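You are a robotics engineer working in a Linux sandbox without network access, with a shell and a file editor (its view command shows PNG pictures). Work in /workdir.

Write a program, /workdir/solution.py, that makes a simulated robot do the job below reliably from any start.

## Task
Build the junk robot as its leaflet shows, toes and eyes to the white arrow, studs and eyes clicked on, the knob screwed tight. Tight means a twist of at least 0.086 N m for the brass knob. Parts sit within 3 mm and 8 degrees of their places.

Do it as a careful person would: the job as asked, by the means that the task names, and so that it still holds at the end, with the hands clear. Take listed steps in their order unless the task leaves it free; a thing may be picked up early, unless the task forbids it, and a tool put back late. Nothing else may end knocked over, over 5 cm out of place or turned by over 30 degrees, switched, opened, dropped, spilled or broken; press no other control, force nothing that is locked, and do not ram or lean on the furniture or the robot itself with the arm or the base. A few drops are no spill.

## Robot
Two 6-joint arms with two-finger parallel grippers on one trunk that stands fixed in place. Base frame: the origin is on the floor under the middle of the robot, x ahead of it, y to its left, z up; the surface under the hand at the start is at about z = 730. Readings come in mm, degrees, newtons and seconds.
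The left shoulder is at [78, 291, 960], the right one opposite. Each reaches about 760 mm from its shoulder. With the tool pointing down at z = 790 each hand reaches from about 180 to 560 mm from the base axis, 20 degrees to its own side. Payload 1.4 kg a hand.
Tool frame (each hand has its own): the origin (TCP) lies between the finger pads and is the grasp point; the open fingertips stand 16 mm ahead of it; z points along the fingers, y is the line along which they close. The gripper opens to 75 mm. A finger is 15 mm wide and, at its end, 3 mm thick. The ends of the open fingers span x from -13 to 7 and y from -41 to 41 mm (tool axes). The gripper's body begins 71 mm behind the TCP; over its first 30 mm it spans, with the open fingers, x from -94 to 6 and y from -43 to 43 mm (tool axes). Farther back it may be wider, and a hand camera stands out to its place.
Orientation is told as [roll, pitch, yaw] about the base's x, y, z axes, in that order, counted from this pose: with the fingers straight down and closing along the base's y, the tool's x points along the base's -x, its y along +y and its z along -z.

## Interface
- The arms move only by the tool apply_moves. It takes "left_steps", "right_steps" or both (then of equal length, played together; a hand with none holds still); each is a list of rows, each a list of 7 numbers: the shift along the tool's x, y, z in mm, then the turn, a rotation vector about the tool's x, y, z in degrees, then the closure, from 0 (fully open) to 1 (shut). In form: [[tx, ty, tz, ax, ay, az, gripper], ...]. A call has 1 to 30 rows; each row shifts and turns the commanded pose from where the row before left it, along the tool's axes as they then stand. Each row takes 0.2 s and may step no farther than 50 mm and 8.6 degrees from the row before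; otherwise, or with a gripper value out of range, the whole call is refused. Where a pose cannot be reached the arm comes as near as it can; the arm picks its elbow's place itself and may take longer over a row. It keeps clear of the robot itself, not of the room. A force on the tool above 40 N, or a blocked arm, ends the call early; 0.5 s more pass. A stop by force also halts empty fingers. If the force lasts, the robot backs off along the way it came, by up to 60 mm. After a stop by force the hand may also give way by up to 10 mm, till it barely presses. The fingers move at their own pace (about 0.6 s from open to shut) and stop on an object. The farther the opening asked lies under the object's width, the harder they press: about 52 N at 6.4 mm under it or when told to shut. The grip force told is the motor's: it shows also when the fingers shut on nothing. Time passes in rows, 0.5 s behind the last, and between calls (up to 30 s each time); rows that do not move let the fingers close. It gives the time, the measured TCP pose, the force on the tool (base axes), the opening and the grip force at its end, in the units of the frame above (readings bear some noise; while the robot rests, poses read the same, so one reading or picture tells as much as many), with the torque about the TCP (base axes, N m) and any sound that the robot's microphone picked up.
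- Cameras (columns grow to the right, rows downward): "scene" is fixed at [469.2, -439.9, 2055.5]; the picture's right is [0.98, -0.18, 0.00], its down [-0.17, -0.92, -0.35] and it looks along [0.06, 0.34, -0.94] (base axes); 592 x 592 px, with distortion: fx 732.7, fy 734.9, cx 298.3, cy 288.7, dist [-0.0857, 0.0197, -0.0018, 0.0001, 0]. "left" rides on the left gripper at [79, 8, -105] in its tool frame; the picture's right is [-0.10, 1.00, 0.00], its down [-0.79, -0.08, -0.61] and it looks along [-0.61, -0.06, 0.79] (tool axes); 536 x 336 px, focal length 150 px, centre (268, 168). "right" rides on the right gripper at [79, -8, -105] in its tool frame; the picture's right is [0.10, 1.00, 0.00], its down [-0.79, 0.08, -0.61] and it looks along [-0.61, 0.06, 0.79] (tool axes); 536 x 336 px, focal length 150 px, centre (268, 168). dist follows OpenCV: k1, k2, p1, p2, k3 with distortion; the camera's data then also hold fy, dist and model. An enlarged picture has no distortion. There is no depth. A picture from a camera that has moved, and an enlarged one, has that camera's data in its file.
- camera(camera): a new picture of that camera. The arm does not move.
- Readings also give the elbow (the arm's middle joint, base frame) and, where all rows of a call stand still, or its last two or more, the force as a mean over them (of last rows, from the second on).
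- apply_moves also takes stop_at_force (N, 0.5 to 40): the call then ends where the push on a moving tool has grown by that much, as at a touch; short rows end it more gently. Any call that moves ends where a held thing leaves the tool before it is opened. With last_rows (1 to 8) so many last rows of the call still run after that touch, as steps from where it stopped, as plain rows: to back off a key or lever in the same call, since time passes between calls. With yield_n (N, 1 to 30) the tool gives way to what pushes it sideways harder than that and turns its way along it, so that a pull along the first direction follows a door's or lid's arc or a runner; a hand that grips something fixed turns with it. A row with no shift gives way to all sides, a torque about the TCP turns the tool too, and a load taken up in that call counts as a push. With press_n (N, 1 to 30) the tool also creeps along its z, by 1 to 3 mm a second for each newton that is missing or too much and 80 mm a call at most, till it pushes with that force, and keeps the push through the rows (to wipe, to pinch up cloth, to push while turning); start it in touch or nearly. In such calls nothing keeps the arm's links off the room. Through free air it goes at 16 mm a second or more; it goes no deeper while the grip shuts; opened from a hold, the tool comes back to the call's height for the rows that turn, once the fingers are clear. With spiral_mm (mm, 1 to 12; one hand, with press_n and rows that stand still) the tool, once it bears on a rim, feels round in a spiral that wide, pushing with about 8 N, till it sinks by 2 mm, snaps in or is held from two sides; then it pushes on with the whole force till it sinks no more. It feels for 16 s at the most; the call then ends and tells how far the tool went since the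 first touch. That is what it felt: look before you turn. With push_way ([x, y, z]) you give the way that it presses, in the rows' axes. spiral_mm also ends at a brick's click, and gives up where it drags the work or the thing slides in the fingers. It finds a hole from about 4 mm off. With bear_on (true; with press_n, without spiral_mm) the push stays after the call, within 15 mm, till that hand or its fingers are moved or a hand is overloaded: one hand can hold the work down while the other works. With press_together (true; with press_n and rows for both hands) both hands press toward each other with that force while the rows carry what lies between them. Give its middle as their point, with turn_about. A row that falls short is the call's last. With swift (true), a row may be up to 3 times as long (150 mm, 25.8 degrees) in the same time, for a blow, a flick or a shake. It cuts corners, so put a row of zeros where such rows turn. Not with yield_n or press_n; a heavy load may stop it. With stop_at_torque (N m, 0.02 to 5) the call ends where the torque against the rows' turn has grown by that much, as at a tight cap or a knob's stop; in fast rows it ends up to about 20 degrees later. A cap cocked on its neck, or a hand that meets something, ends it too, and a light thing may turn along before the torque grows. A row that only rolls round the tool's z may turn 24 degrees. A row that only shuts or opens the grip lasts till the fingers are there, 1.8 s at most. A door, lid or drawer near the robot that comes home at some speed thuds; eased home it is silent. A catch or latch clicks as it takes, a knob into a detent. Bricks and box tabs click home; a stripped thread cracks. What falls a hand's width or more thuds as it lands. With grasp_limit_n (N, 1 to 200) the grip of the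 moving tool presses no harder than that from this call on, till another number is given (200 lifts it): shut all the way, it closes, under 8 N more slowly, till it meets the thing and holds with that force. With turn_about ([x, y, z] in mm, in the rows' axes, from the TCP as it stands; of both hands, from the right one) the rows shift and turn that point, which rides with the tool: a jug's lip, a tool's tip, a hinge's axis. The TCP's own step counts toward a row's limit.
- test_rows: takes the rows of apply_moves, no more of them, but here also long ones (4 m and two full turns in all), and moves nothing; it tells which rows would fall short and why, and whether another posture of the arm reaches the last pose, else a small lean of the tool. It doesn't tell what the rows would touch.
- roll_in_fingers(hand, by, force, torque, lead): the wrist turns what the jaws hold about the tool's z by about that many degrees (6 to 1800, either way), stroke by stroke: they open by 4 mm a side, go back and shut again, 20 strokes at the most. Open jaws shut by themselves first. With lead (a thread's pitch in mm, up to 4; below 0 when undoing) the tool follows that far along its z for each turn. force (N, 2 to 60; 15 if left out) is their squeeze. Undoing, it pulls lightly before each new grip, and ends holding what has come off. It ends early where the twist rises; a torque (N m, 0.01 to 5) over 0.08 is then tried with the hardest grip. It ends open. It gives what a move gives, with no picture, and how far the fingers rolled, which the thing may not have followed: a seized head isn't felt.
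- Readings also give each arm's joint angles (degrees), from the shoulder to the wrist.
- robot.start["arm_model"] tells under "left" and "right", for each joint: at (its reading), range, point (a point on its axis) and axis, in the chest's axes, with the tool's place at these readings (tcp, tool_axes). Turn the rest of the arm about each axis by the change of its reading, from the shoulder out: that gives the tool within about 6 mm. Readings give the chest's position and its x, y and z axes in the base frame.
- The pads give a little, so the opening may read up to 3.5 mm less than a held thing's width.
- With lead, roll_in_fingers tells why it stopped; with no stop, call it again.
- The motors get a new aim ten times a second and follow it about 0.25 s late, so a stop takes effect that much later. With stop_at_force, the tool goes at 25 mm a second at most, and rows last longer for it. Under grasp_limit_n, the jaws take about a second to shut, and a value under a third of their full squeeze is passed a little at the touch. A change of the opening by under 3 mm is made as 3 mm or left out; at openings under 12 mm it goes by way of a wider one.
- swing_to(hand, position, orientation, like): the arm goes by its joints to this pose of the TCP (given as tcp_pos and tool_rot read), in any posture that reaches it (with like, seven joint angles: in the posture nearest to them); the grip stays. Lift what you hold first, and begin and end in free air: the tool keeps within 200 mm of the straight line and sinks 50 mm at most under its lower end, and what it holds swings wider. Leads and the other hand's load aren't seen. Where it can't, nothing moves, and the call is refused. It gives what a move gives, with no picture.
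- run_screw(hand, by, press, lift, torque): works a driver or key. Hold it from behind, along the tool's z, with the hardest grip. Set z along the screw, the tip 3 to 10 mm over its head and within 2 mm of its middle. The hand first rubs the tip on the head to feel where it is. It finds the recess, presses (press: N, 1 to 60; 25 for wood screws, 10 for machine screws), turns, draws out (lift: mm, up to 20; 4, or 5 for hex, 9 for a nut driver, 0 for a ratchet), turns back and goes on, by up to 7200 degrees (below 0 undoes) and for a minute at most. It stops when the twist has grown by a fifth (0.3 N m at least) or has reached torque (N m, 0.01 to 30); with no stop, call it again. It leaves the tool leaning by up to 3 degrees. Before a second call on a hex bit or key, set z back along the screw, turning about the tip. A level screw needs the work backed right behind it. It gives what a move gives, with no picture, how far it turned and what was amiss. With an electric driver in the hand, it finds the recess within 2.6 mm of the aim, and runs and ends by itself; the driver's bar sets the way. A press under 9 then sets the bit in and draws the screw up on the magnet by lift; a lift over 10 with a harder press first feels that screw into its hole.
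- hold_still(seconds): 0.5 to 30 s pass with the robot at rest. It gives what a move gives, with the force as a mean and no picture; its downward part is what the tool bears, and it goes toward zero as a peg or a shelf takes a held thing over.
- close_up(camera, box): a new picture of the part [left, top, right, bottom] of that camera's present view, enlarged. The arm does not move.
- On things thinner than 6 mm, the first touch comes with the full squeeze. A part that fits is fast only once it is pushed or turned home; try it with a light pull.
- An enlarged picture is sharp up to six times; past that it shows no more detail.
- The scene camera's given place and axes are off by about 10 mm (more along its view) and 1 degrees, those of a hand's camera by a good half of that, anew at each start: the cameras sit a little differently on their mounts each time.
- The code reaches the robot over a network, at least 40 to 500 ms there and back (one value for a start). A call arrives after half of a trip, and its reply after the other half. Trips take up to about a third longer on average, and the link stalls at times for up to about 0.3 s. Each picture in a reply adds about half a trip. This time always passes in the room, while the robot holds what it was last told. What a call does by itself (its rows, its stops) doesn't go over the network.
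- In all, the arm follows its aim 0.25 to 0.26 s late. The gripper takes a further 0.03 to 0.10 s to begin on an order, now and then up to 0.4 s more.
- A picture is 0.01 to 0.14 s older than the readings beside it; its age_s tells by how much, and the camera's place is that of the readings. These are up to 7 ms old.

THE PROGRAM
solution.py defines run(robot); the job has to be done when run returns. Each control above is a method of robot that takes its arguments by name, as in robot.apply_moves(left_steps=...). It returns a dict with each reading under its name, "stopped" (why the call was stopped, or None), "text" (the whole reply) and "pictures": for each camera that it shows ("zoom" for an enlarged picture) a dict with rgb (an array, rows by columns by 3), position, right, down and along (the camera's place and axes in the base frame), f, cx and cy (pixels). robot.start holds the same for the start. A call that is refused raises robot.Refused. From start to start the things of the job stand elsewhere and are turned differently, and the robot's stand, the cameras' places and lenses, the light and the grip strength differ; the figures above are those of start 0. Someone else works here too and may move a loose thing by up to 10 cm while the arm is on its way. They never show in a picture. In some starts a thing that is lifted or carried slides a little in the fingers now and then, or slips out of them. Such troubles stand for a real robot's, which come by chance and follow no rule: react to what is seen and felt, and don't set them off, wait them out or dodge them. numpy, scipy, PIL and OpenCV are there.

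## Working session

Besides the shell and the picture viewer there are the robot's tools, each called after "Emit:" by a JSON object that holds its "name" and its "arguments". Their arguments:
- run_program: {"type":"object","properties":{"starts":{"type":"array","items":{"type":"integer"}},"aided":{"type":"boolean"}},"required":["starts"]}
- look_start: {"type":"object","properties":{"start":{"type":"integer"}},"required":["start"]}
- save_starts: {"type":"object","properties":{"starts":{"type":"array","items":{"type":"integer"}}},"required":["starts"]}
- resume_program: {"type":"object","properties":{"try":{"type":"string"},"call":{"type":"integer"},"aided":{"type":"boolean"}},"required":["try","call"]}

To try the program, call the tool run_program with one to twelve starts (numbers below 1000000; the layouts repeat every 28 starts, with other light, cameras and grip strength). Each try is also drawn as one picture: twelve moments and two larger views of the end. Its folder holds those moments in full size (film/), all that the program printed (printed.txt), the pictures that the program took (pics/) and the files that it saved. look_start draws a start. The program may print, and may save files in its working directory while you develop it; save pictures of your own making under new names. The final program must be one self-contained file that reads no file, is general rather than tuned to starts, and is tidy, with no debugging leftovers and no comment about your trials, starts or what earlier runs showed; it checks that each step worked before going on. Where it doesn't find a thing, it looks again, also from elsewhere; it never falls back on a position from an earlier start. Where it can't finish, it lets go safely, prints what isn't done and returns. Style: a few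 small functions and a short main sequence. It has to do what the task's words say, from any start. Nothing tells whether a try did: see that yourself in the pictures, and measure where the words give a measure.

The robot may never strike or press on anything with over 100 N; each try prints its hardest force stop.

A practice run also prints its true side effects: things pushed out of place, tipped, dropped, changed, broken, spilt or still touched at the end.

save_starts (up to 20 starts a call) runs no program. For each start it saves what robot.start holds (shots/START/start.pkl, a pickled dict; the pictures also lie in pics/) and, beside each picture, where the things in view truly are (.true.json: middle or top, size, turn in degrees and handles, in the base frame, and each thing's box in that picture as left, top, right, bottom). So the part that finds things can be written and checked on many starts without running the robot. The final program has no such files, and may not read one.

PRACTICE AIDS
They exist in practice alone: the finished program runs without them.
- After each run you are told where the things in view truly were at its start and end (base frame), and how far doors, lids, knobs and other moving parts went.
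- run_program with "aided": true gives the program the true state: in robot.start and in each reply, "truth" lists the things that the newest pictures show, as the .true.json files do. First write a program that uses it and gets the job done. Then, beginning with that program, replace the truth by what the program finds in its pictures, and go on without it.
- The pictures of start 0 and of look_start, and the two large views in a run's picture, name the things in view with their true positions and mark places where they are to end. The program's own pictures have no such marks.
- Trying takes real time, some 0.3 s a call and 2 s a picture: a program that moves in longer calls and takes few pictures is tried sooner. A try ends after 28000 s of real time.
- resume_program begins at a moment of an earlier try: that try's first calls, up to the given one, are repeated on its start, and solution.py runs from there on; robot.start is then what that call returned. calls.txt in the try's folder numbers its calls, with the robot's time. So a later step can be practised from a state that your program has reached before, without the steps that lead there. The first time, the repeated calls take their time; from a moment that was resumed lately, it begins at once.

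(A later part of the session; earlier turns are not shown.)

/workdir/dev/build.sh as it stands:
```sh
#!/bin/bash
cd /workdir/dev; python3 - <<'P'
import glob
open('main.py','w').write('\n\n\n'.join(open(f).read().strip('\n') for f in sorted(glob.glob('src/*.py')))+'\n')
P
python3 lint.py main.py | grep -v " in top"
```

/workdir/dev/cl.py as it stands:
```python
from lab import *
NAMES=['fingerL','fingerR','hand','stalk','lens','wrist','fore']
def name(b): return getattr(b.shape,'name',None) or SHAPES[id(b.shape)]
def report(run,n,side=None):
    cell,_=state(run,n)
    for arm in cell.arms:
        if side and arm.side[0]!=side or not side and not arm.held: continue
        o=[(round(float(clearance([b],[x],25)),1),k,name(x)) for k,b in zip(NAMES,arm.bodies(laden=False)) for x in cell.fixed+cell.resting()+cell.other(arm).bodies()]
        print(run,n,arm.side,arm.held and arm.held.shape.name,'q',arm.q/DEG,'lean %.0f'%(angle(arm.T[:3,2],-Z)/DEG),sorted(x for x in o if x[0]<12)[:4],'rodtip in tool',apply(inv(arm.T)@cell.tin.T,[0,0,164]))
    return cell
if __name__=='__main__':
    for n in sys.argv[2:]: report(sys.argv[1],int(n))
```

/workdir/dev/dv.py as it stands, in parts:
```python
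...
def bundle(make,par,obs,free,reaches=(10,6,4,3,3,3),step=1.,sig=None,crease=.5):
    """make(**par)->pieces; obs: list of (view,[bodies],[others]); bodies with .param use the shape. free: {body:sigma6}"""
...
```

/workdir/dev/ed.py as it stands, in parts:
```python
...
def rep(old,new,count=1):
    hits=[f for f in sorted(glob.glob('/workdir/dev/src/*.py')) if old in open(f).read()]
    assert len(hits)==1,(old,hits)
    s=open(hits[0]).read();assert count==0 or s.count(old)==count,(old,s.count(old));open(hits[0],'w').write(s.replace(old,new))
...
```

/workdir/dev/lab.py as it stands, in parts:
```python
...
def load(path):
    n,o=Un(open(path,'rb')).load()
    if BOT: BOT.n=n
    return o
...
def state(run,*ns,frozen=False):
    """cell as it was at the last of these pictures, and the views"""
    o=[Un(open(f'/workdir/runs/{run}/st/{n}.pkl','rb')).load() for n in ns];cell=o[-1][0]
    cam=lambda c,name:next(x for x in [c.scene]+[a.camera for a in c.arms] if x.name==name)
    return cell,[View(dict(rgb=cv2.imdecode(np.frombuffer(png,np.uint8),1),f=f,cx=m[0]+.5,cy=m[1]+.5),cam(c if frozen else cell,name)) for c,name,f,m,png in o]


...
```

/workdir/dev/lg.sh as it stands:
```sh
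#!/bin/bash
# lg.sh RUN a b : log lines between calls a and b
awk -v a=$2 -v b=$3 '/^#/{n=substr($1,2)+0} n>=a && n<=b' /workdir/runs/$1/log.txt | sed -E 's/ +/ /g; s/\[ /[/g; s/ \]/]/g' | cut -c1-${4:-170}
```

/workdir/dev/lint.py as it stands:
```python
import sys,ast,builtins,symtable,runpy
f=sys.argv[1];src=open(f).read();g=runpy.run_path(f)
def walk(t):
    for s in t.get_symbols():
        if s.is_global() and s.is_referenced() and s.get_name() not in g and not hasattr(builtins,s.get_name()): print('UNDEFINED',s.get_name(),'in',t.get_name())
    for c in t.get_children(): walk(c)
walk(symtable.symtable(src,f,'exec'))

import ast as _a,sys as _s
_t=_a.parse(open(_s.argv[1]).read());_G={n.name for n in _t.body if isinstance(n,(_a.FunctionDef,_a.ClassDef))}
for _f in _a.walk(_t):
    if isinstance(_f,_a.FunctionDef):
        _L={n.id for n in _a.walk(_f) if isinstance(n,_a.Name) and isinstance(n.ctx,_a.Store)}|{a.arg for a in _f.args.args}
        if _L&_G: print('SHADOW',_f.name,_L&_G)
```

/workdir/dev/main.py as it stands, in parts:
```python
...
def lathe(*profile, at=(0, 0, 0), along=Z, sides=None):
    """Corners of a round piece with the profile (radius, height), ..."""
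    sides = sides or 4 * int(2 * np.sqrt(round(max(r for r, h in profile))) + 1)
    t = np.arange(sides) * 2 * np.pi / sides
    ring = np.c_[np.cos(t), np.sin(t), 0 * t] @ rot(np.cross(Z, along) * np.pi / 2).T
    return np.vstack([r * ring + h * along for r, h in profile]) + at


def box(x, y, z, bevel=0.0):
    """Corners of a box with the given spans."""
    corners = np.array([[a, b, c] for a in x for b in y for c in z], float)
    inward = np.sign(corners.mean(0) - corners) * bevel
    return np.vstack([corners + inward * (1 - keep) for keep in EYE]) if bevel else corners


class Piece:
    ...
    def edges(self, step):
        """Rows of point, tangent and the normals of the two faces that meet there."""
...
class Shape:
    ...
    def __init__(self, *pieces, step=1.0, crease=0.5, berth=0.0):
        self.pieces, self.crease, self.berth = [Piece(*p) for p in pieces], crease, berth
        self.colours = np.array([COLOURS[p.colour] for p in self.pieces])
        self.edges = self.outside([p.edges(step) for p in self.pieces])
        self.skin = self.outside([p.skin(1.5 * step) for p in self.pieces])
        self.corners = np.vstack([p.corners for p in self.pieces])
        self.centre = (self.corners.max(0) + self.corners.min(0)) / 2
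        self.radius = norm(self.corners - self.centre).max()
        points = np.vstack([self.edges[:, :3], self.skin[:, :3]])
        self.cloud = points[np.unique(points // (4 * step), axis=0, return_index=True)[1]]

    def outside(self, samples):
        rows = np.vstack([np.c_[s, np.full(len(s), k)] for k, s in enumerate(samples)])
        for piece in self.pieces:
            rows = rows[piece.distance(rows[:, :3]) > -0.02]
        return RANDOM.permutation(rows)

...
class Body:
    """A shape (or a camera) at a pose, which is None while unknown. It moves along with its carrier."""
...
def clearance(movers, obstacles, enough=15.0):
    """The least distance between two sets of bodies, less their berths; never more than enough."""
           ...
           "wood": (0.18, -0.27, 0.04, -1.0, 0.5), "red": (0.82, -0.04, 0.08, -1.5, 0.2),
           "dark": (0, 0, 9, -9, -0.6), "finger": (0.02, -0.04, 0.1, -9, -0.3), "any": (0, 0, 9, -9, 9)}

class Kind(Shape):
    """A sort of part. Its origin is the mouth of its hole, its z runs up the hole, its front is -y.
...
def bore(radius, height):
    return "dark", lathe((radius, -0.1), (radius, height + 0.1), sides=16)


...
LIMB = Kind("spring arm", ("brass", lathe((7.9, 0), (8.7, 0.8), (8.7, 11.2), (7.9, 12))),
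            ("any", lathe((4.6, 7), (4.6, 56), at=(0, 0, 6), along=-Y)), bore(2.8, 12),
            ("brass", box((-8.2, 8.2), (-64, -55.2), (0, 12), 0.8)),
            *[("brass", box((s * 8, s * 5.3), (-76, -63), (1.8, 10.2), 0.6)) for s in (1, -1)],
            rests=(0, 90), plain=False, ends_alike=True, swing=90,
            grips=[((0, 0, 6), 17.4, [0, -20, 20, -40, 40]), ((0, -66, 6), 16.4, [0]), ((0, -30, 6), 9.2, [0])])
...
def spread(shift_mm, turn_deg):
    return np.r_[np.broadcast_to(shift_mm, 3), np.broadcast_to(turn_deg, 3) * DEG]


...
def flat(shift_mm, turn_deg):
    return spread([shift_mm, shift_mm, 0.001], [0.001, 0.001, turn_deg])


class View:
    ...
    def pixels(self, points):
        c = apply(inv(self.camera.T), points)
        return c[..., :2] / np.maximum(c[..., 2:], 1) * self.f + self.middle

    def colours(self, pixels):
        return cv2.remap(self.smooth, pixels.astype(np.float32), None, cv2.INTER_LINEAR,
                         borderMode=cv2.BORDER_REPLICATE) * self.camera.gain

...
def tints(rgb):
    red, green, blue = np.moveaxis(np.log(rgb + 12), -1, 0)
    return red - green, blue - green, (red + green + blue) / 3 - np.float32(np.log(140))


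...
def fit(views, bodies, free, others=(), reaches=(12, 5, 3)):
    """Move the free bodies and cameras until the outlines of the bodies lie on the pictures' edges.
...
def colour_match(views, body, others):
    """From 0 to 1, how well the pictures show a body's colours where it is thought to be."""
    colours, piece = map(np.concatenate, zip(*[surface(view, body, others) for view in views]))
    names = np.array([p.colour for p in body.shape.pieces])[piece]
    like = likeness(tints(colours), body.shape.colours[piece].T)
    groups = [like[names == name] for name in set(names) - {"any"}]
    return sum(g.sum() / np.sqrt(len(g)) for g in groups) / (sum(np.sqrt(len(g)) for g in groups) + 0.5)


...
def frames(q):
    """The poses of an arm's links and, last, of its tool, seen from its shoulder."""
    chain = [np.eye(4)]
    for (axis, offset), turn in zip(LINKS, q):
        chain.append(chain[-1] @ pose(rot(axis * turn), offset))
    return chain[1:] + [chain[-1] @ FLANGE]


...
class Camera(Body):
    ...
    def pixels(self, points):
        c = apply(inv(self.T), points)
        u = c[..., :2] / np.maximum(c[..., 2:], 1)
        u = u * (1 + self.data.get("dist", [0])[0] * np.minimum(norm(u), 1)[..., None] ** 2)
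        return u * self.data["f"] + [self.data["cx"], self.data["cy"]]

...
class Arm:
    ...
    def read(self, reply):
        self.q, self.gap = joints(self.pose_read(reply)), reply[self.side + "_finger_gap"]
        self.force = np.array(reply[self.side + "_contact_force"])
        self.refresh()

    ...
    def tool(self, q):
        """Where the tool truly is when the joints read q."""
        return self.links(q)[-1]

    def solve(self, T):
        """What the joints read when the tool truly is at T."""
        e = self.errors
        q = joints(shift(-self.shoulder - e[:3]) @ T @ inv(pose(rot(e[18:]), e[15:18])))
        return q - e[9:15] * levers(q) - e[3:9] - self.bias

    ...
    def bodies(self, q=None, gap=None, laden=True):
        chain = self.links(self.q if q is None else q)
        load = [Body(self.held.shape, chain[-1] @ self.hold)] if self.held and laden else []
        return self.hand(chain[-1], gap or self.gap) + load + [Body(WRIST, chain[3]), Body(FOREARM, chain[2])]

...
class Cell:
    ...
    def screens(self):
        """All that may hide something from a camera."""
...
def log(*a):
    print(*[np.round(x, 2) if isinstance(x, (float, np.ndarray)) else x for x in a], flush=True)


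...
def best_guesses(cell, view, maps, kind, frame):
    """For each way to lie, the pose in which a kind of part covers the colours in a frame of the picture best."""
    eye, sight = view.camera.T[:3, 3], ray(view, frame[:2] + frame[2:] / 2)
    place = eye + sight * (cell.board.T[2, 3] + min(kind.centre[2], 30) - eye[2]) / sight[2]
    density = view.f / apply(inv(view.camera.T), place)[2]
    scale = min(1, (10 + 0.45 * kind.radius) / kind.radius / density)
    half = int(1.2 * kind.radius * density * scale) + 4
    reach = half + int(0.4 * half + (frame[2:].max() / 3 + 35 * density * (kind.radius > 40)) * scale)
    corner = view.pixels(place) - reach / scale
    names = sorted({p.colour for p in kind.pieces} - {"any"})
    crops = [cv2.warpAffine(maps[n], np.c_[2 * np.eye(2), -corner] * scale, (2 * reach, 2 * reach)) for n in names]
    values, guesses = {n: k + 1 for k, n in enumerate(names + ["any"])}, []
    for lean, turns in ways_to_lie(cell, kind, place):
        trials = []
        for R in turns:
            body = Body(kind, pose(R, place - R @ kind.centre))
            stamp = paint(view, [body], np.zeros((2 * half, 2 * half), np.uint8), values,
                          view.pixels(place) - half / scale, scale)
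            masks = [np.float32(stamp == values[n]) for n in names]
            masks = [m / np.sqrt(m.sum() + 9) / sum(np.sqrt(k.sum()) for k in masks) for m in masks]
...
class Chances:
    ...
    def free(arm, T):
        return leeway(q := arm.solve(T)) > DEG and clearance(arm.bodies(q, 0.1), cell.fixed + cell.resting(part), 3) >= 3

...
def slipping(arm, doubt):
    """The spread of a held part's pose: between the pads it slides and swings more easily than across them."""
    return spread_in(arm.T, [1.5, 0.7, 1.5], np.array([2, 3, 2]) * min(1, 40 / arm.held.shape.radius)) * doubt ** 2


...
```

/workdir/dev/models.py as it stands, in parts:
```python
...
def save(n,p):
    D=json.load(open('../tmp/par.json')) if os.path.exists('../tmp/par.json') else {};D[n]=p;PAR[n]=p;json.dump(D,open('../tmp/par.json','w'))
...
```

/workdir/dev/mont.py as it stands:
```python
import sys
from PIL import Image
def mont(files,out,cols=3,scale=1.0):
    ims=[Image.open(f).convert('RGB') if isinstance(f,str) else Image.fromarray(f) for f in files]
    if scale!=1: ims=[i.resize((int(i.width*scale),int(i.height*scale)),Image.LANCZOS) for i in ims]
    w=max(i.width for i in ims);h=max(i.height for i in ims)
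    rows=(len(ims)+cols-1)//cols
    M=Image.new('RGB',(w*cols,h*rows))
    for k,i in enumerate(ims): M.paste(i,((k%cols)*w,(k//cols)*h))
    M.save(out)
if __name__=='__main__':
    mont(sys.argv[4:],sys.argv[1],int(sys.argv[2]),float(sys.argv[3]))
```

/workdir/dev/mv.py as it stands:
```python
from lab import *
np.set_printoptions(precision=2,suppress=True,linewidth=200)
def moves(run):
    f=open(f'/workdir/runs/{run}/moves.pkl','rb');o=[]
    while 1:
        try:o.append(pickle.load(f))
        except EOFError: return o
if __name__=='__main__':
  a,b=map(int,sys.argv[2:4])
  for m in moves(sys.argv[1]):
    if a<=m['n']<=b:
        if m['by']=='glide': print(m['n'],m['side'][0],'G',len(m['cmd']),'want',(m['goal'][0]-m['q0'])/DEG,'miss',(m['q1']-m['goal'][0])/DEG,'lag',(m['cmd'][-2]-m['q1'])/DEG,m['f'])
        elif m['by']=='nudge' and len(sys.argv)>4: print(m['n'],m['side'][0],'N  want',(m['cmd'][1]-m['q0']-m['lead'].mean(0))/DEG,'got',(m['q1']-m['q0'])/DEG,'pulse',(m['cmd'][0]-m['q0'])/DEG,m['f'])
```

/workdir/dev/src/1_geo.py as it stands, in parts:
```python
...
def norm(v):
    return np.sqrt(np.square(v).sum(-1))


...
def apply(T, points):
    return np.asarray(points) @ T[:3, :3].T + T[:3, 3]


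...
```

View /tmp/m.png

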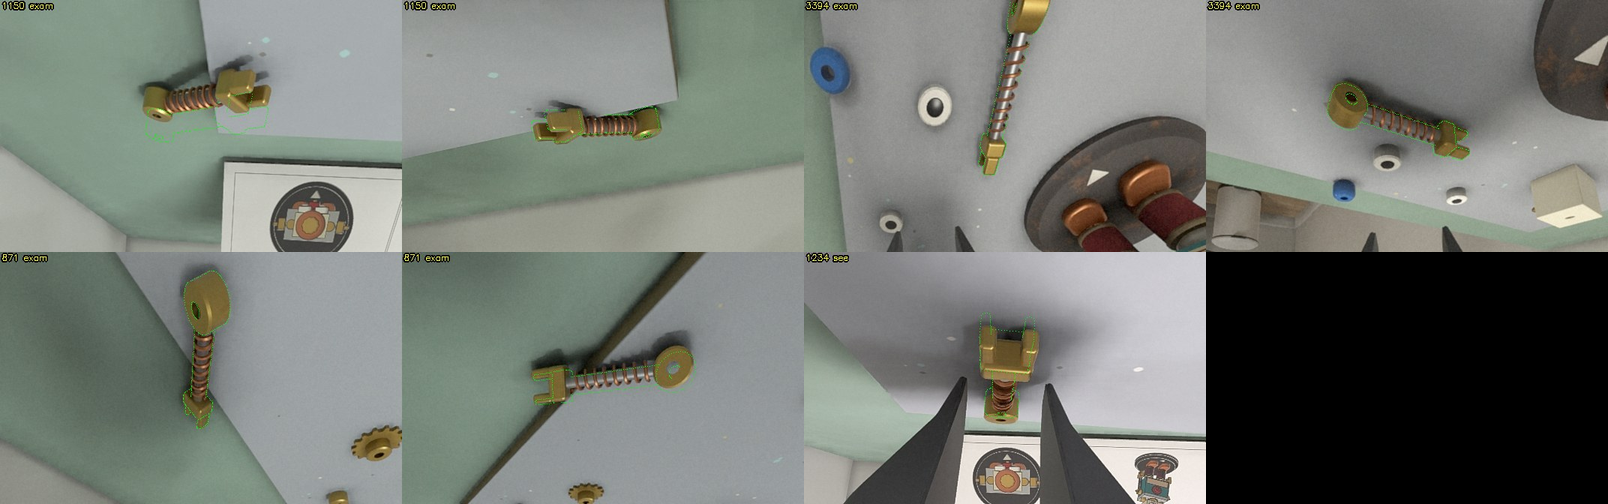

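```bash
cd /workdir/dev
f(){ ./lg.sh 029_start$1 $2 $3 ${4:-100} | grep -v "tried\|trim [0-9]"; }; echo S1; f 1 2925 3010 | sed -n '1,24p'; echo S4; grep -n "tea tin" ../runs/029_start4/log.txt | sed -E 's/ +/ /g' | cut -c1-100 | head; f 4 585 624
```

```text
S1
#2928 sees 0.51 0.87 [-0.12 0.52 0. 0. 0. 0.05]
#2930 sees 0.51 0.87 [-0.33 -0.05 0. -0. 0. -0.07]
#2934 gap 16.5 17.4 [0.5 0.3 -0.9]
#2936 hold 1 0.52 [0.75 0.02 -1.1 -1.99 2.09 3.06]
#2936 mounting 1.04 0.0
#2941 hold 1 0.55 [0.35 0.09 -0.27 -1.23 0.8 1.19]
#2945 work [0.27 0.71] [-1.96 -2.42 16.76] [-0.87 -0.5 -0.66] [-0.8 -0.4 -0.2]
#2957 work [0.3 0.72] [-0.86 -0.51 16.12] [-3.06 -1.78 -1.04] [0.3 0.1 0.1]
#2960 work [0.29 0.72] [-0.2 -3.71 14.77] [-0.74 -0.43 -0.54] [-1. -0.4 -0.4]
#2964 work [0.3 0.7] [1. 0.52 15.74] [-0.52 -0.3 -1.12] [-1.5 -0.7 -0.9]
#2969 work [0.3 0.71] [1.09 -0.12 16.05] [-0.47 -0.27 -1.28] [-1.3 0.3 0.]
#2972 work [0.31 0.7] [-0.16 -0.66 2.89] [-0.01 -0.01 0.22] [0. -1.1 0.7]
#2975 work [0.3 0.71] [-0.24 -0.73 2.87] [-0.17 -0.1 0.08] [1.7 -1.3 -0.2]
#2978 work [0.3 0.72] [0.33 -0.26 9.24] [-0.47 -0.27 -0.57] [0. -0.8 -1.]
#2982 work [0.29 0.71] [0.81 -0.27 9.45] [-0.46 -0.27 -0.72] [-0.4 -0.3 -0.7]
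#2985 work [0.31 0.71] [0.58 -0.33 2.78] [-0.39 -0.23 -0.11] [-0.8 -2.8 -1.1]
#2988 work [0.3 0.71] [0.59 -0.24 2.76] [-0.25 -0.15 -0.13] [-0.7 -1.1 0.2]
#2991 work [0.29 0.71] [0.72 0.17 8.5] [-0.5 -0.3 -0.76] [2. 0.2 -0.9]
#2994 work [0.32 0.71] [0.1 0.15 2.8] [-0.4 -0.24 -0.53] [0. -1.8 -0.3]
#2997 work [0.31 0.71] [0.23 0.14 2.8] [-0.41 -0.25 -0.69] [-0.5 -1.6 -0.3]
#3000 work [0.3 0.7] [0.51 0.42 7.48] [-0.5 -0.3 -1.06] [0.8 0. -0.4]
#3003 work [0.3 0.71] [0.9 0.36 7.67] [-0.43 -0.26 -1.1] [-0.9 0.2 -0.3]
#3006 work [0.31 0.71] [0.58 0.39 2.8] [-0.53 -0.32 -0.99] [-1.5 -2.3 1.1]
#3009 work [0.3 0.71] [0.84 0.34 2.77] [-0.49 -0.3 -0.99] [-0.4 -1.4 0.]
S4
6:#24 found tea tin 0.45 [390.54 357.39 824.2 ] 0.0 False
53:#106 examined tea tin 0.55 [391.43 356.12 820.9 ] [ 0.89 -1.27 -3.3 ]
201:#509 ==== seat 6 tea tin
230:#581 take tea tin left lean 22.5 [391.43 356.12 824.2 ]
#585 sees 0.61 0.79 [-0.35 1. 0. 0. -0. -0.11]
#587 sees 0.61 0.79 [-0.06 0.33 0. 0. -0. 0.04]
#591 gap 5.1 6 [1.5 0.3 0.]
#593 hold 5 0.45 [-0.39 -0.04 0.06 2.45 3.85 1.04]
#593 mounting 0.31 0.0
#599 hold 1 0.63 [-0.62 0.38 -0.09 -2.45 -3.35 -0.51]
#603 work [0.71 0.73] [1.61 -1.66 8.23] [3.45 -1.96 0.] [-0.5 0.8 -2.]
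#606 work [0.69 0.75] [2.52 0.6 9.9] [0.35 0.47 0.] [-1.5 0.8 -2.5]
#612 work [0.69 0.74] [-1.19 3.1 10.48] [0.67 -0.32 0.] [1.5 -0.4 -0.2]
#615 work [0.7 0.73] [-0.09 -0.45 -5.34] [1.2 1.63 0.] [-0.4 -0.2 -1.5]
#618 work [0.69 0.75] [-0.66 0.19 -22.77] [-0.41 0.05 -0.] [1.5 0. -0.4]
#624 seat 0.53 [-0.24 -0.11 1.26] [0.02 -0.26 0.48]
#624 == ckpt clock 1020 cpu 119 real 1050
#624 ==== seat 7 shoulder stud
#624 plan 0.62
#624 take shoulder stud left lean -7.5 [194.41 218.22 748.05]
```

```bash
cd /workdir/dev; f(){ ./lg.sh 029_start$1 $2 $3 ${4:-90} | grep -v "tried\|trim [0-9]"; }; echo S8; f 8 3262 3287 | tail -6; echo S9; f 9 2840 2866 | tail -6; cd ../runs; python3 /workdir/dev/mont.py /tmp/m.png 2 0.7 029_start1/ov/2975_work.jpg $(ls 029_start8/ov/32[78]*work.jpg | tail -1) $(ls 029_start9/ov/286[0-6]*work.jpg | tail -1) 029_start4/ov/0106_exam.jpg
```

```text
S8
#3269 work [0.27 0.62] [-2.42 -3.36 15.63] [-0.04 0. 0.99] [-1.8 -0.6 -0.5]
#3276 work [0.3 0.52] [-4.35 -0.34 15.44] [-0.37 0.11 -1.54] [-2.9 -1.5 0.2]
#3280 work [0.28 0.62] [-3.27 -0.02 15.56] [-0.57 0.15 -0.92] [-1.8 -1. -0.2]
#3283 work [0.28 0.61] [-1.47 -0.62 2.15] [-0.72 0.22 -2.41] [-0.4 0.9 -1.2]
#3286 work [0.23 0.62] [-1.66 -0.99 2.14] [-2.3 0.64 -3.49] [-1.1 1.5 0.7]
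#3287 !! Trying again: the spring arm does not go onto its peg
S9
#2850 work [0.52 0.66] [-0.53 -0.51 -0.4] [-0.16 -0.28 -1.17] [-1.2 -5.5 -1.]
#2853 work [0.49 0.65] [0.09 -0.21 6.08] [-0.01 -0.05 -0.68] [1. 4.1 -0.2]
#2859 work [0.53 0.65] [-0.08 0.29 5.64] [0.11 0.12 -0.94] [-1.1 -3.7 -0.4]
#2862 work [0.57 0.66] [-0.65 0.18 -0.39] [0.02 -0.02 -0.99] [-0.1 2.9 -0.1]
#2865 work [0.5 0.65] [-0.55 -0.62 -0.45] [0.08 0.09 -0.5] [-0.4 3.9 0.2]
#2866 !! Trying again: the spring arm does not go onto its peg
```

View /tmp/m.png

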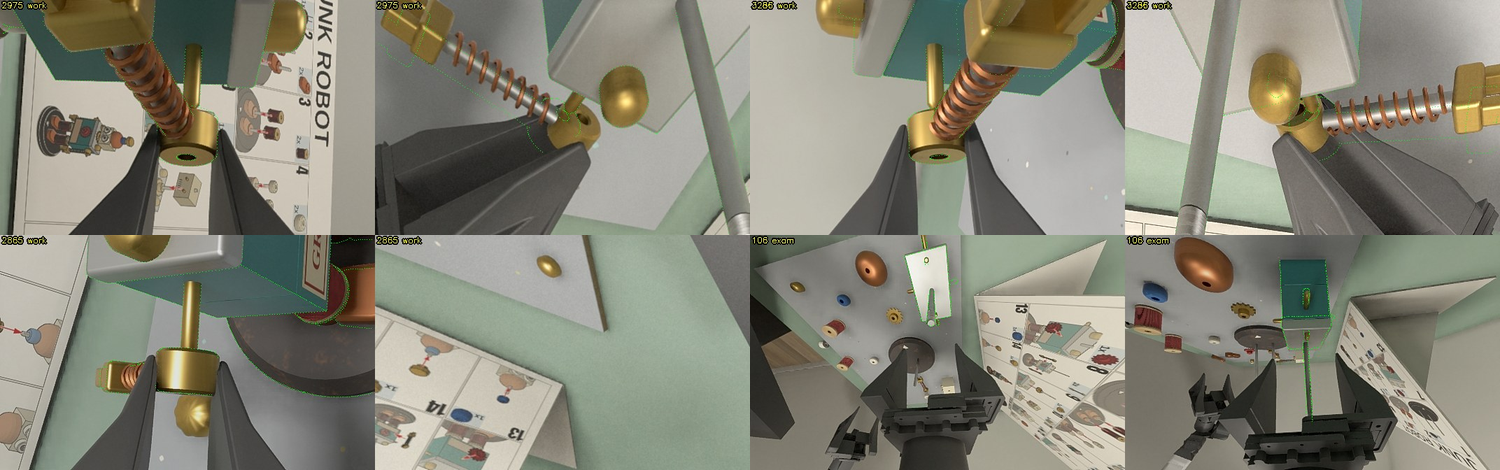

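```bash
cd /workdir/dev
for s in 0 2 5 8; do awk -v s=$s '/==== seat 18/{p=1;printf "\ns%s: ",s} /==== seat 9/{p=0} p && c<70 && (/  stroke/ || /!!/ || /  stop/ || /turned/ ){c++; if($2=="stroke") printf "%d/%s ",$4,$5; else printf "[%s %s %s %s %s %s %s] ",$1,$2,$3,$5,$8,$9,$10}' ../runs/029_start$s/log.txt; done; echo; ./lg.sh 029_start9 5020 5055 100 | grep -v "trim [0-9]"; ./lg.sh 029_start9 5000 5020 100 | grep -E "take|mount|hold"
```

```text
s0: [#1459 !! Trying the falls short ] -122/5.9 -122/5.56 -122/5.21 -121/4.93 -122/4.62 -123/4.21 -121/3.79 -121/3.62 -122/3.2 -122/2.77 -122/2.43 -121/2.15 -122/1.73 -122/1.46 -121/1.1 -121/0.79 -121/0.34 -121/0.23 -122/0.21 -122/0.21 
s2: -129/6.03 -129/5.73 -129/5.28 -129/5.07 -129/4.64 -129/4.42 -129/4.05 -129/3.66 -129/3.35 -129/2.8 -129/2.6 -129/2.38 -129/1.88 -129/1.66 -129/1.26 -129/0.97 -129/0.78 -129/0.77 -129/0.85 -129/0.85 -129/0.87 
s5: [#4444 !! Trying the does not go] [#4453 !! Trying the does not lie] [#4469 turned iron [2.95 1.82 0.7 -0.] -130/7.02 -130/6.62 -130/6.33 -129/6.11 -129/5.74 -129/5.39 -129/5.07 -129/4.61 -129/4.37 -129/3.91 -129/3.54 -130/3.18 -129/2.73 -129/2.46 -129/1.99 -130/1.66 -129/1.53 -130/1.59 -129/1.63 -129/1.67 -129/1.69 -130/1.62 -129/1.62 -129/1.61 -130/1.65 -130/1.59 -129/1.64 -129/1.77 [#4739 stop 0 in (left hand): the] -111/1.71 [#4746 stop 0 in (left hand): the] -116/1.76 -129/1.75 -129/1.81 -128/1.76 -129/1.82 -129/1.8 -129/1.83 -129/1.83 -129/1.81 -129/1.81 -129/1.77 -129/1.77 -129/1.78 -129/1.77 -129/1.77 -129/1.76 -129/1.81 -129/1.75 -129/1.76 -129/1.7 -129/1.69 -129/1.67 -129/1.69 -129/1.69 -129/1.64 -129/0.96 -130/0.98 -130/1.0 -129/1.04 -129/1.11 -129/1.13 [#4947 stop 0 in (left hand): the] -5/1.17 [#4954 stop 0 in (left hand): the] -116/1.24 -130/1.24 
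s8: [#4054 turned iron [2.32 1.56 1.85 -0.] -122/7.1 -122/6.94 -122/6.53 -122/6.2 -122/5.98 -122/5.53 -121/5.36 -122/4.93 -122/4.61 -122/4.34 -121/3.74 -122/3.6 -122/3.37 -122/2.89 -122/2.58 -122/2.14 -121/2.03 -121/1.82 -122/1.85 -122/1.86 -122/1.87 -122/1.79 -122/1.83 -122/1.84 -122/1.8 -122/1.82 -122/1.81 -121/1.79 -121/1.86 -122/1.62 -122/1.66 -122/1.6 [#4316 stop 0 in (left hand): the] -121/1.56 -123/1.6 -123/1.57 [#4336 stop 0 in (left hand): the] -2/1.54 -122/1.58 -122/1.57 [#4354 stop 0 in (left hand): the] -2/1.52 [#4360 stop 0 in (left hand): the] -116/1.56 [#4366 stop 0 in (left hand): the] -123/1.56 -122/1.64 -122/1.68 -122/1.72 -123/1.78 -122/1.81 -122/1.8 -122/1.76 -122/1.8 -122/1.8 -122/1.77 -122/1.8 -122/1.75 -122/1.82 [#4453 stop 0 in (left hand): the] -88/1.83 [#4459 stop 0 in (left hand): the] -123/1.84 -122/1.78 -122/1.88 [#4480 turned iron [4.1 0.18 0. 0.] -130/1.53 [#4498 stop 0 in (left hand): the] -122/1.51 
#5022 work [0.6 0.4] [-3.7 -0.06 13.21] [-0.39 -0.04 0.] [-1.4 1.7 -1.4]
#5026 work [0.62 0.4] [-1. -0.94 14.27] [-0.84 -0.38 0.01] [2.8 -0.8 -0.2]
#5029 work [0.62 0.48] [0.42 -0.46 -1.53] [0.14 1.67 -0.02] [-1.2 0. 0.6]
#5032 work [0.67 0.22] [60.84 20.7 6.03] [-6.4 -16.53 0.2] [-1. 1.2 12.9]
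#5035 work [0.69 0.23] [67.15 22.83 6.24] [-7.2 -18.82 0.21] [-3. 2.6 12.5]
#5039 work [0.7 0.27] [71.19 23.7 6.05] [-7.74 -19.29 0.22] [-2.7 1.5 14.2]
#5043 SOUND heard: thud
#5053 trim failed [-22.3 22.03 -32.59]
#5054 SOUND heard: thud
#5007 hold 1 0.61 [0.32 0.08 -0.24 -0.2 -0.22 0.]
#5007 mounting 0.11 0.0
#5015 hold 1 0.55 [-0.13 -0.16 0.58 0.29 -0.03 0.07]
```

```bash
cd /workdir/dev
cat > twistm.py <<'E'
from mv import *
for run in sys.argv[1:]:
    M=[m for m in moves(run) if m['by']=='glide' and m['goal'][1][:1]==(32,)]
    W=[]
    for m in M:
        ch=frames(m['q1']);ax=np.array([T[:3,:3]@a for T,(a,_) in zip(ch,LINKS)]);p=apply(ch[-1],[1,0,11])
        J=np.c_[np.cross(ax,p-np.array(ch)[:-1,:3,3]),ax];lag=m['cmd'][-2]-m['q1']
        W.append(np.r_[np.linalg.solve(J,STIFFNESS*lag)/[1,1,1,1e3,1e3,1e3],lag[4:]/DEG,m['m'][2]])
    W=np.array(W)[:27];print(run,M[0]['q0']/DEG,M[0]['q1']/DEG);print(' Mz',W[:,5]);print(' lag6',W[:,7]);print(' read',W[:,8]);print(' free',W[5:15].mean(0),'seated',W[17:].mean(0))
E
python3 twistm.py 029_start0 029_start2 029_start3 029_start5 029_start8 | sed -E 's/ +/ /g'
```

```text
029_start0 [-42.22 41.69 -33.54 53.5 54.54 -59.04] [-15.3 46.24 -41.91 62.81 -59.99 62.17]
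 Mz [ -6.51 -5.72 -14.44 -3.64 -3.4 2.21 -2.51 -7.41 -10.25 -9.74 -8.63 -12.47 -13.09 -14.76 -18.01 -12.95 -16.78 -8. -13.01 -12.11]
 lag6 [0.53 0.62 0.68 0.52 0.56 0.39 0.73 0.84 0.47 0.71 0.91 0.97 0.78 1.04 1.19 1.29 1.72 1.54 1.25 1.45]
 read [-0.01 -0.02 -0.02 -0.01 0.01 -0.03 0.03 0.01 -0.03 -0.03 0. -0.01 -0.01 0.02 -0.02 0.02 -0.02 0.06 -0.03 0.01]
 free [34.6 1.75 12.23 3.83 6.65 -9.46 -1.14 0.8 -0.01] seated [ 39.58 2.33 14.11 4.63 7.54 -11.04 -1.06 1.41 0.01]
029_start2 [-35.46 22.94 -15.6 66.88 34.58 -71.23] [-17.72 24.12 -16.85 69.22 -35.87 68.48]
 Mz [-4.66 -4.51 -4.61 -3.6 -4. -3.7 -2.2 -3.42 -3.09 -3.58 -3.18 -2. -2.63 -3.08 -2.68 -2.59 -3.28 -3.53 -3.62 -2.74 -2.88]
 lag6 [1.65 1.88 1.56 1.83 1.58 1.68 1.58 1.63 1.91 1.82 1.87 1.51 1.8 1.63 1.77 1.31 1.73 1.67 1.82 1.64 1.65]
 read [-0.01 0.03 0. 0.06 0.02 0.07 0.03 0.02 0.03 0.01 0.04 0.05 0.01 -0.01 0.03 0.03 0.07 0.04 0.05 0.07 0.06]
 free [18.61 -0.09 6.91 1.12 4.42 -2.96 -0.99 1.72 0.03] seated [18.78 0.7 7.36 1.31 4.6 -3.19 -0.38 1.7 0.06]
029_start3 [-33.87 34.17 -25.4 68.66 49.9 -65.98] [ -7.17 35.5 -27.82 72.09 -53.04 75.88]
 Mz [ -6.38 -7.69 -7.61 -7.09 -9.63 -7.13 -10.63 -8.63 -9.06 -7.51 -8.12 -8.17 -7.69 -6.3 -3.89 -7.71 -7.25 -5.13 -9.7 -6.12]
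 lag6 [1.54 1.93 1.95 2.02 1.89 1.97 2.06 1.81 1.94 1.76 2.04 1.89 2.07 1.73 1.82 1.9 1.9 1.81 2.12 1.65]
 read [ 0.04 -0.02 0. -0.02 0.01 -0.02 0.01 0.01 0.03 0. 0.04 0.05 0.01 0.04 0.02 0.01 0.03 0.01 0.1 0.01]
 free [30.09 7.96 12.26 1.04 6.63 -7.71 -1.63 1.91 0.02] seated [26.15 8.07 10.3 0.81 5.83 -6.98 -1.28 1.86 0.04]
029_start5 [-37.81 24.15 -13.75 65. 42.22 -65.1 ] [-12.36 25.52 -15.82 69.48 -47.96 79.69]
 Mz [-1.68 -4.17 -1.83 -3.44 -1.92 -4.04 -4.12 -4.13 -3.59 -4.1 -4.85 -4.39 -3.81 -3.57 -4.98 -3.23 -4.19 -3.56 -4.42 -3.46 -5.41 -2.68 -3.92 -3.42 -3.02 -3.82 -3.38]
 lag6 [0.97 1.47 1.1 1.31 0.88 1.33 1.35 1.2 1.43 1.15 1.11 1.22 1.1 1.16 1.16 0.87 1.37 1.09 1.62 1.3 1.55 1.29 1.23 1.51 1.25 1.24 1.23]
 read [ 0.01 0. 0.04 0.03 -0.01 0.03 0.06 -0.04 0.04 -0.01 0.05 0.03 0. 0.01 0. 0.02 0.05 0.04 0.04 0.03 0.08 0.05 0.07 0.06 0.07 0.04 0.06]
 free [18.66 4.64 7.89 0.69 4.48 -4.16 -0.98 1.22 0.02] seated [16.15 4.85 6.23 0.52 3.83 -3.71 -0.39 1.33 0.05]
029_start8 [-41.64 23.14 -14.94 62.36 31.51 -61.4 ] [-24.58 32.4 -29.39 77.98 -37.85 69.51]
 Mz [-4.2 -4.21 -4.75 -4.71 -4.56 -5.58 -5.51 -5.97 -6.35 -6.07 -7.68 -8.72 -6.48 -7.12 -6.93 -7.5 -7.63 -7.87 -7.04 -6.69 -7.37 -6.85 -6.55 -7.66 -7.26 -5.76 -7.03]
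 lag6 [0.78 1. 1.15 0.99 0.95 1.16 1.41 1.13 1.24 1.07 1.32 1.34 1.15 1.17 1.29 1.44 1.59 2.25 1.7 1.68 1.78 1.62 1.38 1.72 1.7 1.34 1.66]
 read [-0.02 -0.01 -0.01 -0.01 -0.05 0.01 0.02 0. 0.02 0. 0.04 -0.02 0. 0.02 0.04 -0.02 0.02 0.12 0.1 0.03 0.05 0.05 0.07 0.06 0.06 0.02 0.04]
 free [43.99 -9.86 22.76 5.3 10.51 -6.64 -1.23 1.23 0.01] seated [44.26 -8.4 22.35 5.28 10.34 -7.01 -0.46 1.68 0.06]
```

```bash
cd /workdir/dev
cat > /tmp/a.py <<'E'
import sys;sys.path.insert(0,'/workdir/dev')
from mv import *
from cl import *
def near(cell,arm,q,nominal):
    e,b=arm.errors,arm.bias;arm.bias=0*b
    if nominal: arm.errors=0*e
    T=Body(TRUNK,np.eye(4)) if nominal else cell.fixed[0]
    B=arm.bodies(q,30,False);o=sorted((round(float(clearance([x],[T],60)),1),k) for k,x in zip(NAMES,B))[:2];lens=B[4].T[:3,3].round();tcp=arm.tool(q)[:3,3].round();arm.errors,arm.bias=e,b
    return o,lens,tcp
for s,ns in ((4,(631,2192,789,2212)),(1,(3659,4532))):
    run=f'029_start{s}';cell,_=load(sorted(glob.glob(f'/workdir/runs/{run}/ck???.pkl'))[0]);M=moves(run);print(cell.arms[0].errors[:3],cell.arms[1].errors[:3],cell.fixed[0].T[:3,3])
    for n in ns:
        m=next((m for m in M if m['n']>=n and m['side']=='left'),None)
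        q=m['q0'] if m else M[-1]['q1']
        print(s,n,q/DEG,*near(cell,cell.arms[0],q,1),near(cell,cell.arms[0],q,0)[0])
for s in (0,1,2,3,4,5,8,9):
    run=f'029_start{s}';cell,_=load(sorted(glob.glob(f'/workdir/runs/{run}/ck???.pkl'))[0]);o=[]
    for m in moves(run):
        arm=cell.arms[m['side']=='right']
        if m['by']=='glide' and arm.tool(m['q1'])[0,3]<300: o.append((*near(cell,arm,m['q1'],1),m['n']))
    o.sort(key=lambda t:t[0][0][0]);print('ok',s,*o[0])
E
python3 /tmp/a.py | sed -E 's/ +/ /g'
```

```text
[-14.84 4.48 1.42] [-33.68 2.02 0.52] [-31.78 2.61 0.52]
4 631 [-37.02 16.49 51.84 31.26 2.8 23.54] [(-1.3, 'lens'), (4.9, 'hand')] [187. 284. 908.] [204. 223. 778.] [(12.1, 'lens'), (23.5, 'hand')]
4 2192 [-58.56 28.18 18.38 61.85 1.48 9.24] [(-3.3, 'hand'), (0.9, 'fingerR')] [193. 146. 979.] [195. 101. 842.] [(11.5, 'hand'), (16.2, 'fingerR')]
4 789 [-37.7 7.91 56.68 27.86 -1.31 36.21] [(1.6, 'hand'), (7.4, 'fingerR')] [201. 296. 905.] [208. 214. 787.] [(20.3, 'hand'), (27.0, 'fingerR')]
4 2212 [-57.65 37.7 17.78 51.48 -0.6 9.91] [(6.8, 'hand'), (10.8, 'fingerR')] [203. 135. 919.] [203. 85. 784.] [(21.7, 'hand'), (26.0, 'fingerR')]
[20.55 6.17 0.26] [-5.47 5.55 2.46] [-2.62 6.15 2.46]
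1 3659 [-55.69 55.31 -12.5 66.22 8.6 -63.75] [(-5.8, 'lens'), (25.5, 'stalk')] [183. -44. 860.] [251. -5. 763.] [(5.9, 'lens'), (38.1, 'stalk')]
1 4532 [-68.96 59.97 -29.32 79.84 3.33 102.8 ] [(-1.3, 'hand'), (4.9, 'fingerR')] [339. -99. 883.] [258. -69. 793.] [(15.7, 'hand'), (20.8, 'fingerR')]
ok 0 [(4.3, 'fore'), (20.8, 'wrist')] [275. -46. 774.] [263. 76. 765.] 644
ok 1 [(-5.0, 'lens'), (26.2, 'stalk')] [184. -42. 866.] [250. -3. 768.] 3654
ok 2 [(-0.8, 'lens'), (12.1, 'stalk')] [189. 255. 877.] [231. 167. 786.] 905
ok 3 [(4.4, 'fore'), (13.7, 'wrist')] [207. 107. 796.] [294. 195. 762.] 979
ok 4 [(-11.4, 'lens'), (29.7, 'stalk')] [180. 297. 866.] [297. 312. 782.] 2356
ok 5 [(11.3, 'lens'), (31.7, 'stalk')] [204. 322. 860.] [290. 247. 790.] 4239
ok 8 [(8.7, 'fore'), (22.7, 'wrist')] [ 218. -103. 811.] [271. 11. 766.] 3718
ok 9 [(0.7, 'lens'), (4.6, 'hand')] [188. -37. 880.] [221. 64. 790.] 205
```

```bash
cd /workdir/dev; cp -r src src_029
cat ed.py; cat > t_limb.py <<'E'
from lab import *
import re
P=LIMB.pieces
def limb(*mid):
    return Kind('spring arm',(P[0].colour,P[0].corners),*mid,*[(p.colour,p.corners) for p in P[2:]],plain=False)
core=("any", lathe((3, 7), (3, 56), at=(0, 0, 6), along=-Y))
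K=[LIMB,limb(core)]
rows=[]
for s in (0,1,2,3,5,8,9):
    run=f'029_start{s}';L=open(f'/workdir/runs/{run}/log.txt').read()
    for blk in re.findall(r'take spring arm.*?(?:mounting|laid|!!)',L,re.S)[:3]:
        o=[]
        for n,tag in re.findall(r'#(\d+) +(sees|hold)',blk)[:3:2]:
            cell,(v,)=state(run,int(n));part=min((p for p in cell.parts if p.shape is LIMB and p.T is not None),key=lambda p:norm(v.pixels(p.centre)-v.size/2))
            arm=cell.arms[v.camera.name=='right'];scr=[b for b in cell.screens() if b is not part]
            for k in K:
                b=Body(k,part.T)
                if tag=='sees': sc=fit([v],[b],{b:flat(2,2)},scr,(28,6,3))[0]
                else: sc=fit([v],[b],{b:slipping(arm,1)},scr,(20,8,6,3))[0]
                o.append(f'{sc:.2f}'+(str((arm.T[:3,:3].T@(apply(b.T,Z*6)-apply(part.T,Z*6))).round(1)) if tag=='hold' else ''))
        print(s,n,*o)
E
python3 t_limb.py | sed -E 's/ +/ /g'
```

```text
import glob,re
def rep(old,new,count=1):
    hits=[f for f in sorted(glob.glob('/workdir/dev/src/*.py')) if old in open(f).read()]
    assert len(hits)==1,(old,hits)
    s=open(hits[0]).read();assert count==0 or s.count(old)==count,(old,s.count(old));open(hits[0],'w').write(s.replace(old,new))
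def func(name,new,cls=False):
    """replace a top-level def/class (or a method) by new text"""
    ind='    ' if cls else ''
    pat=re.compile(r'^'+ind+r'(def|class) '+name+r'\b.*?(?=^(?:'+(r'    \S|' if cls else '')+r'\S)|\Z)',re.S|re.M)
    hits=[f for f in sorted(glob.glob('/workdir/dev/src/*.py')) if pat.search(open(f).read())]
    assert len(hits)==1,(name,hits)
    s=open(hits[0]).read();assert len(pat.findall(s))==1,name
    open(hits[0],'w').write(pat.sub(lambda m:(new.strip('\n')+('\n\n' if cls else '\n\n\n')) if new else '',s))
0 534 0.52 0.48 0.63[-0.3 0.1 0.6] 0.65[-0.4 0.2 0.8]
0 765 0.54 0.50 0.68[-0.5 0. 0. ] 0.62[-0.4 0.1 0. ]
0 872 0.57 0.51 0.61[-0.5 0. -0. ] 0.55[-0.6 0.1 0.1]
1 495 0.47 0.40 0.45[-0.3 0.4 -0.3] 0.42[-0.3 0.4 -0.2]
1 624 0.41 0.35 0.44[ 0.1 0.5 -0.3] 0.41[ 0.1 0.5 -0.1]
1 2837 0.49 0.45 0.49[ 1.8 0.1 -1.6] 0.42[ 0.7 0. -0.2]
2 1086 0.48 0.42 0.46[ 0. -0. -0.5] 0.39[-0.9 -0.1 0.8]
2 1111 0.48 0.46 0.48[-1.7 -0. 0. ] 0.50[-1.7 -0. -0. ]
2 1134 0.54 0.49 0.54[-0.5 -0.2 -0.2] 0.54[-0.7 -0.2 -0. ]
3 971 0.51 0.42 0.56[-0.8 0.1 -1.8] 0.41[-1.3 -0. -0.9]
3 1053 0.45 0.49 0.47[0.6 0.3 0.2] 0.47[0.5 0.1 0.3]
3 1076 0.61 0.53 0.59[-0. 0. -0.2] 0.61[-0.2 0. 0.1]
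5 1076
5 1992 0.47 0.42 0.64[-0.6 0.2 -0.9] 0.59[-0.6 0.2 -0.9]
5 2080 0.55 0.54 0.65[-1.1 0.2 1.8] 0.65[-1.1 0.2 1.8]
8 664 0.47 0.42 0.40[ 0.2 -0.9 0.4] 0.39[ 0.2 -0.8 0.5]
8 3190 0.57 0.49 0.54[-1.9 0.2 0.7] 0.49[-1.7 -0.2 0.5]
8 3335 0.40 0.44 0.44[-0.3 -0.5 1.9] 0.46[ 0.2 -0. 1.3]
9 2763 0.56 0.51 0.51[-1.1 0.3 0.5] 0.53[-1.1 0.3 0.4]
9 2924 0.52 0.51 0.65[ 0.2 -0. 0.2] 0.54[ 0.3 -0. -0.1]
9 2941 0.61 0.62 0.64[-1. 0.1 1.3] 0.63[-1. 0.1 1.3]
```

```bash
cd /workdir/dev; cat > e_.py <<'E'
from ed import *
rep('''self.edges = self.outside([p.edges(step) for p in self.pieces])''','''self.edges = self.outside([p.edges(step)[:0 if p.colour == "coil" else None] for p in self.pieces])''')
rep('''"any": (0, 0, 9, -9, 9)}''','''"any": (0, 0, 9, -9, 9),
           "coil": (0, 0, 9, -9, 9)}
VAGUE = ["any", "coil"]''')
rep('''set(names) - {"any"}]''','''set(names) - set(VAGUE)]''')
rep('''{p.colour for p in kind.pieces} - {"any"})''','''{p.colour for p in kind.pieces} - set(VAGUE))''')
rep('''enumerate(names + ["any"])''','''enumerate(names + VAGUE)''')
rep('''("any", lathe((4.6, 7), (4.6, 56), at=(0, 0, 6), along=-Y))''','''("coil", lathe((3, 7), (3, 56), at=(0, 0, 6), along=-Y))''')
E
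python3 e_.py; ./build.sh; sed -i 's/^K=.*/K=[LIMB]/' t_limb.py; python3 t_limb.py | sed -E 's/ +/ /g' | paste - - -
cat > t_lm.py <<'E'
from lab import *
import re
def make(R,hw,y0,y1,y2,pi,pz,bz):
    return [("brass", lathe((R-.8, 0), (R, 0.8), (R, 11.2), (R-.8, 12),sides=28)),("coil", lathe((3, 7), (3, 56), at=(0, 0, 6), along=-Y)), bore(2.8, 12),
            ("brass", box((-hw, hw), (y1, y0), (bz, 12-bz), 0.8)),*[("brass", box((s * (hw-.2), s * pi), (y2, y1+1), (pz, 12-pz), 0.6)) for s in (1, -1)]]
obs=[];free={};ims=[]
for s in (0,1,2,3,5,8,9):
    run=f'029_start{s}';L=open(f'/workdir/runs/{run}/log.txt').read()
    for blk in re.findall(r'take spring arm.*?(?:mounting|laid|!!)',L,re.S)[:3]:
        for n,tag in re.findall(r'#(\d+) +(sees|hold)',blk)[:3:2]:
            cell,(v,)=state(run,int(n));part=min((p for p in cell.parts if p.shape is LIMB and p.T is not None),key=lambda p:norm(v.pixels(p.centre)-v.size/2))
            scr=[b for b in cell.screens() if b is not part];b=Body(LIMB,part.T);b.param=1
            if fit([v],[b],{b:spread(1,1)},scr,(12,6,3))[0]>.45: obs.append((v,[b],scr));free[b]=spread(.7,1)
bundle(make,dict(R=8.7,hw=8.2,y0=-55.2,y1=-64,y2=-76,pi=5.3,pz=1.8,bz=0),obs,free)
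E
python3 t_lm.py
```

```text
0 534 0.52 0.63[-0.2 0.1 0.5]	0 765 0.60 0.68[-0.4 0.1 0. ]	0 872 0.63 0.62[-0.6 0.1 0.1]
1 495 0.46 0.44[-0.4 0.4 -0.1]	1 624 0.40 0.44[ 0.5 0.5 -0.7]	1 2837 0.57 0.55[ 0. -0.1 0.7]
2 1086 0.48 0.48[-1. -0.1 0.9]	2 1111 0.58 0.61[-1.7 -0. 0. ]	2 1134 0.58 0.56[-0.6 -0.2 -0.1]
3 971 0.48 0.50[-2. -0.2 0. ]	3 1053 0.56 0.58[0.6 0.2 0.2]	3 1076 0.67 0.67[-0.2 0.1 0.2]
5 1076	5 1992 0.50 0.63[-0.6 0.2 -0.9]	5 2080 0.58 0.65[-1.2 0.2 1.8]
8 664 0.47 0.41[ 0.2 -0.8 0.5]	8 3190 0.60 0.57[-1.8 -0.1 0.6]	8 3335 0.50 0.57[-0.3 -0.4 1.9]
9 2763 0.60 0.58[-1.1 0.2 0.4]	9 2924 0.60 0.61[ 0. -0. 0.4]	9 2941 0.66 0.63[-1. 0.1 1.3]
R=8.76(0.02) hw=8.78(0.02) y0=-55.47(0.11) y1=-64.43(0.11) y2=-75.80(0.12) pi=4.35(0.03) pz=2.13(0.04) bz=0.28(0.03) score 0.68
```

```bash
cd /workdir/dev; python3 - <<'E'
s=open('t_lm.py').read()
s=s.replace('def make(R,hw,','def make(po,R,hw,').replace('s * (hw-.2)','s * po').replace('dict(R=8.7,hw=8.2,y0=-55.2,y1=-64,y2=-76,pi=5.3,pz=1.8,bz=0)','dict(po=8.5,R=8.9,hw=8.9,y0=-55.5,y1=-64.5,y2=-76,pi=4.4,pz=2,bz=0.1)')
open('t_lm.py','w').write(s)
E
python3 t_lm.py; cat > t_face.py <<'E'
from lab import *
def face(run,n,get,y,xs,zs,k=5):
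    cell,(v,)=state(run,n);b=get(cell);fit([v],[b],{v.camera:spread(1.5,.3)},cell.screens(),(30,10,4,3))
    g=np.dstack(np.meshgrid(np.arange(*xs,1/k),[y],np.arange(*zs,1/k)[::-1],indexing='ij')).reshape(-1,1)
    x,z=np.meshgrid(np.arange(*xs,1/k),np.arange(*zs,1/k)[::-1]);c=v.colours(v.pixels(apply(b.T,np.dstack([x,0*x+y,z]))))
    return np.clip(c,0,255).astype(np.uint8),c,x,z
a,c,x,z=face('029_start2',2354,lambda c:c.tin,-22,(-40,40),(0,50));t=np.array(tints(c));m=t[0]>-.1;m&=(z<24)&(abs(x)<35)&(z>1)
print(x[m].min(),x[m].max(),z[m].min(),z[m].max(),np.percentile(t[:,m],[20,50,80],axis=1))
b,c,x,z=face('029_start2',1651,lambda c:c.head,-18,(-30,30),(-5,45))
Image.fromarray(np.hstack([a,b])).save('/tmp/m.png')
E
python3 t_face.py
```

```text
po=8.77(0.03) R=8.76(0.02) hw=8.64(0.02) y0=-55.36(0.11) y1=-64.40(0.11) y2=-75.70(0.12) pi=4.29(0.03) pz=2.26(0.04) bz=0.22(0.03) score 0.68
-34.39999999999992 34.00000000000105 1.2000000000000002 23.8 [[ 0.06 -0.2  -0.64]
 [ 0.07 -0.19 -0.37]
 [ 0.22 -0.18 -0.3 ]]
```

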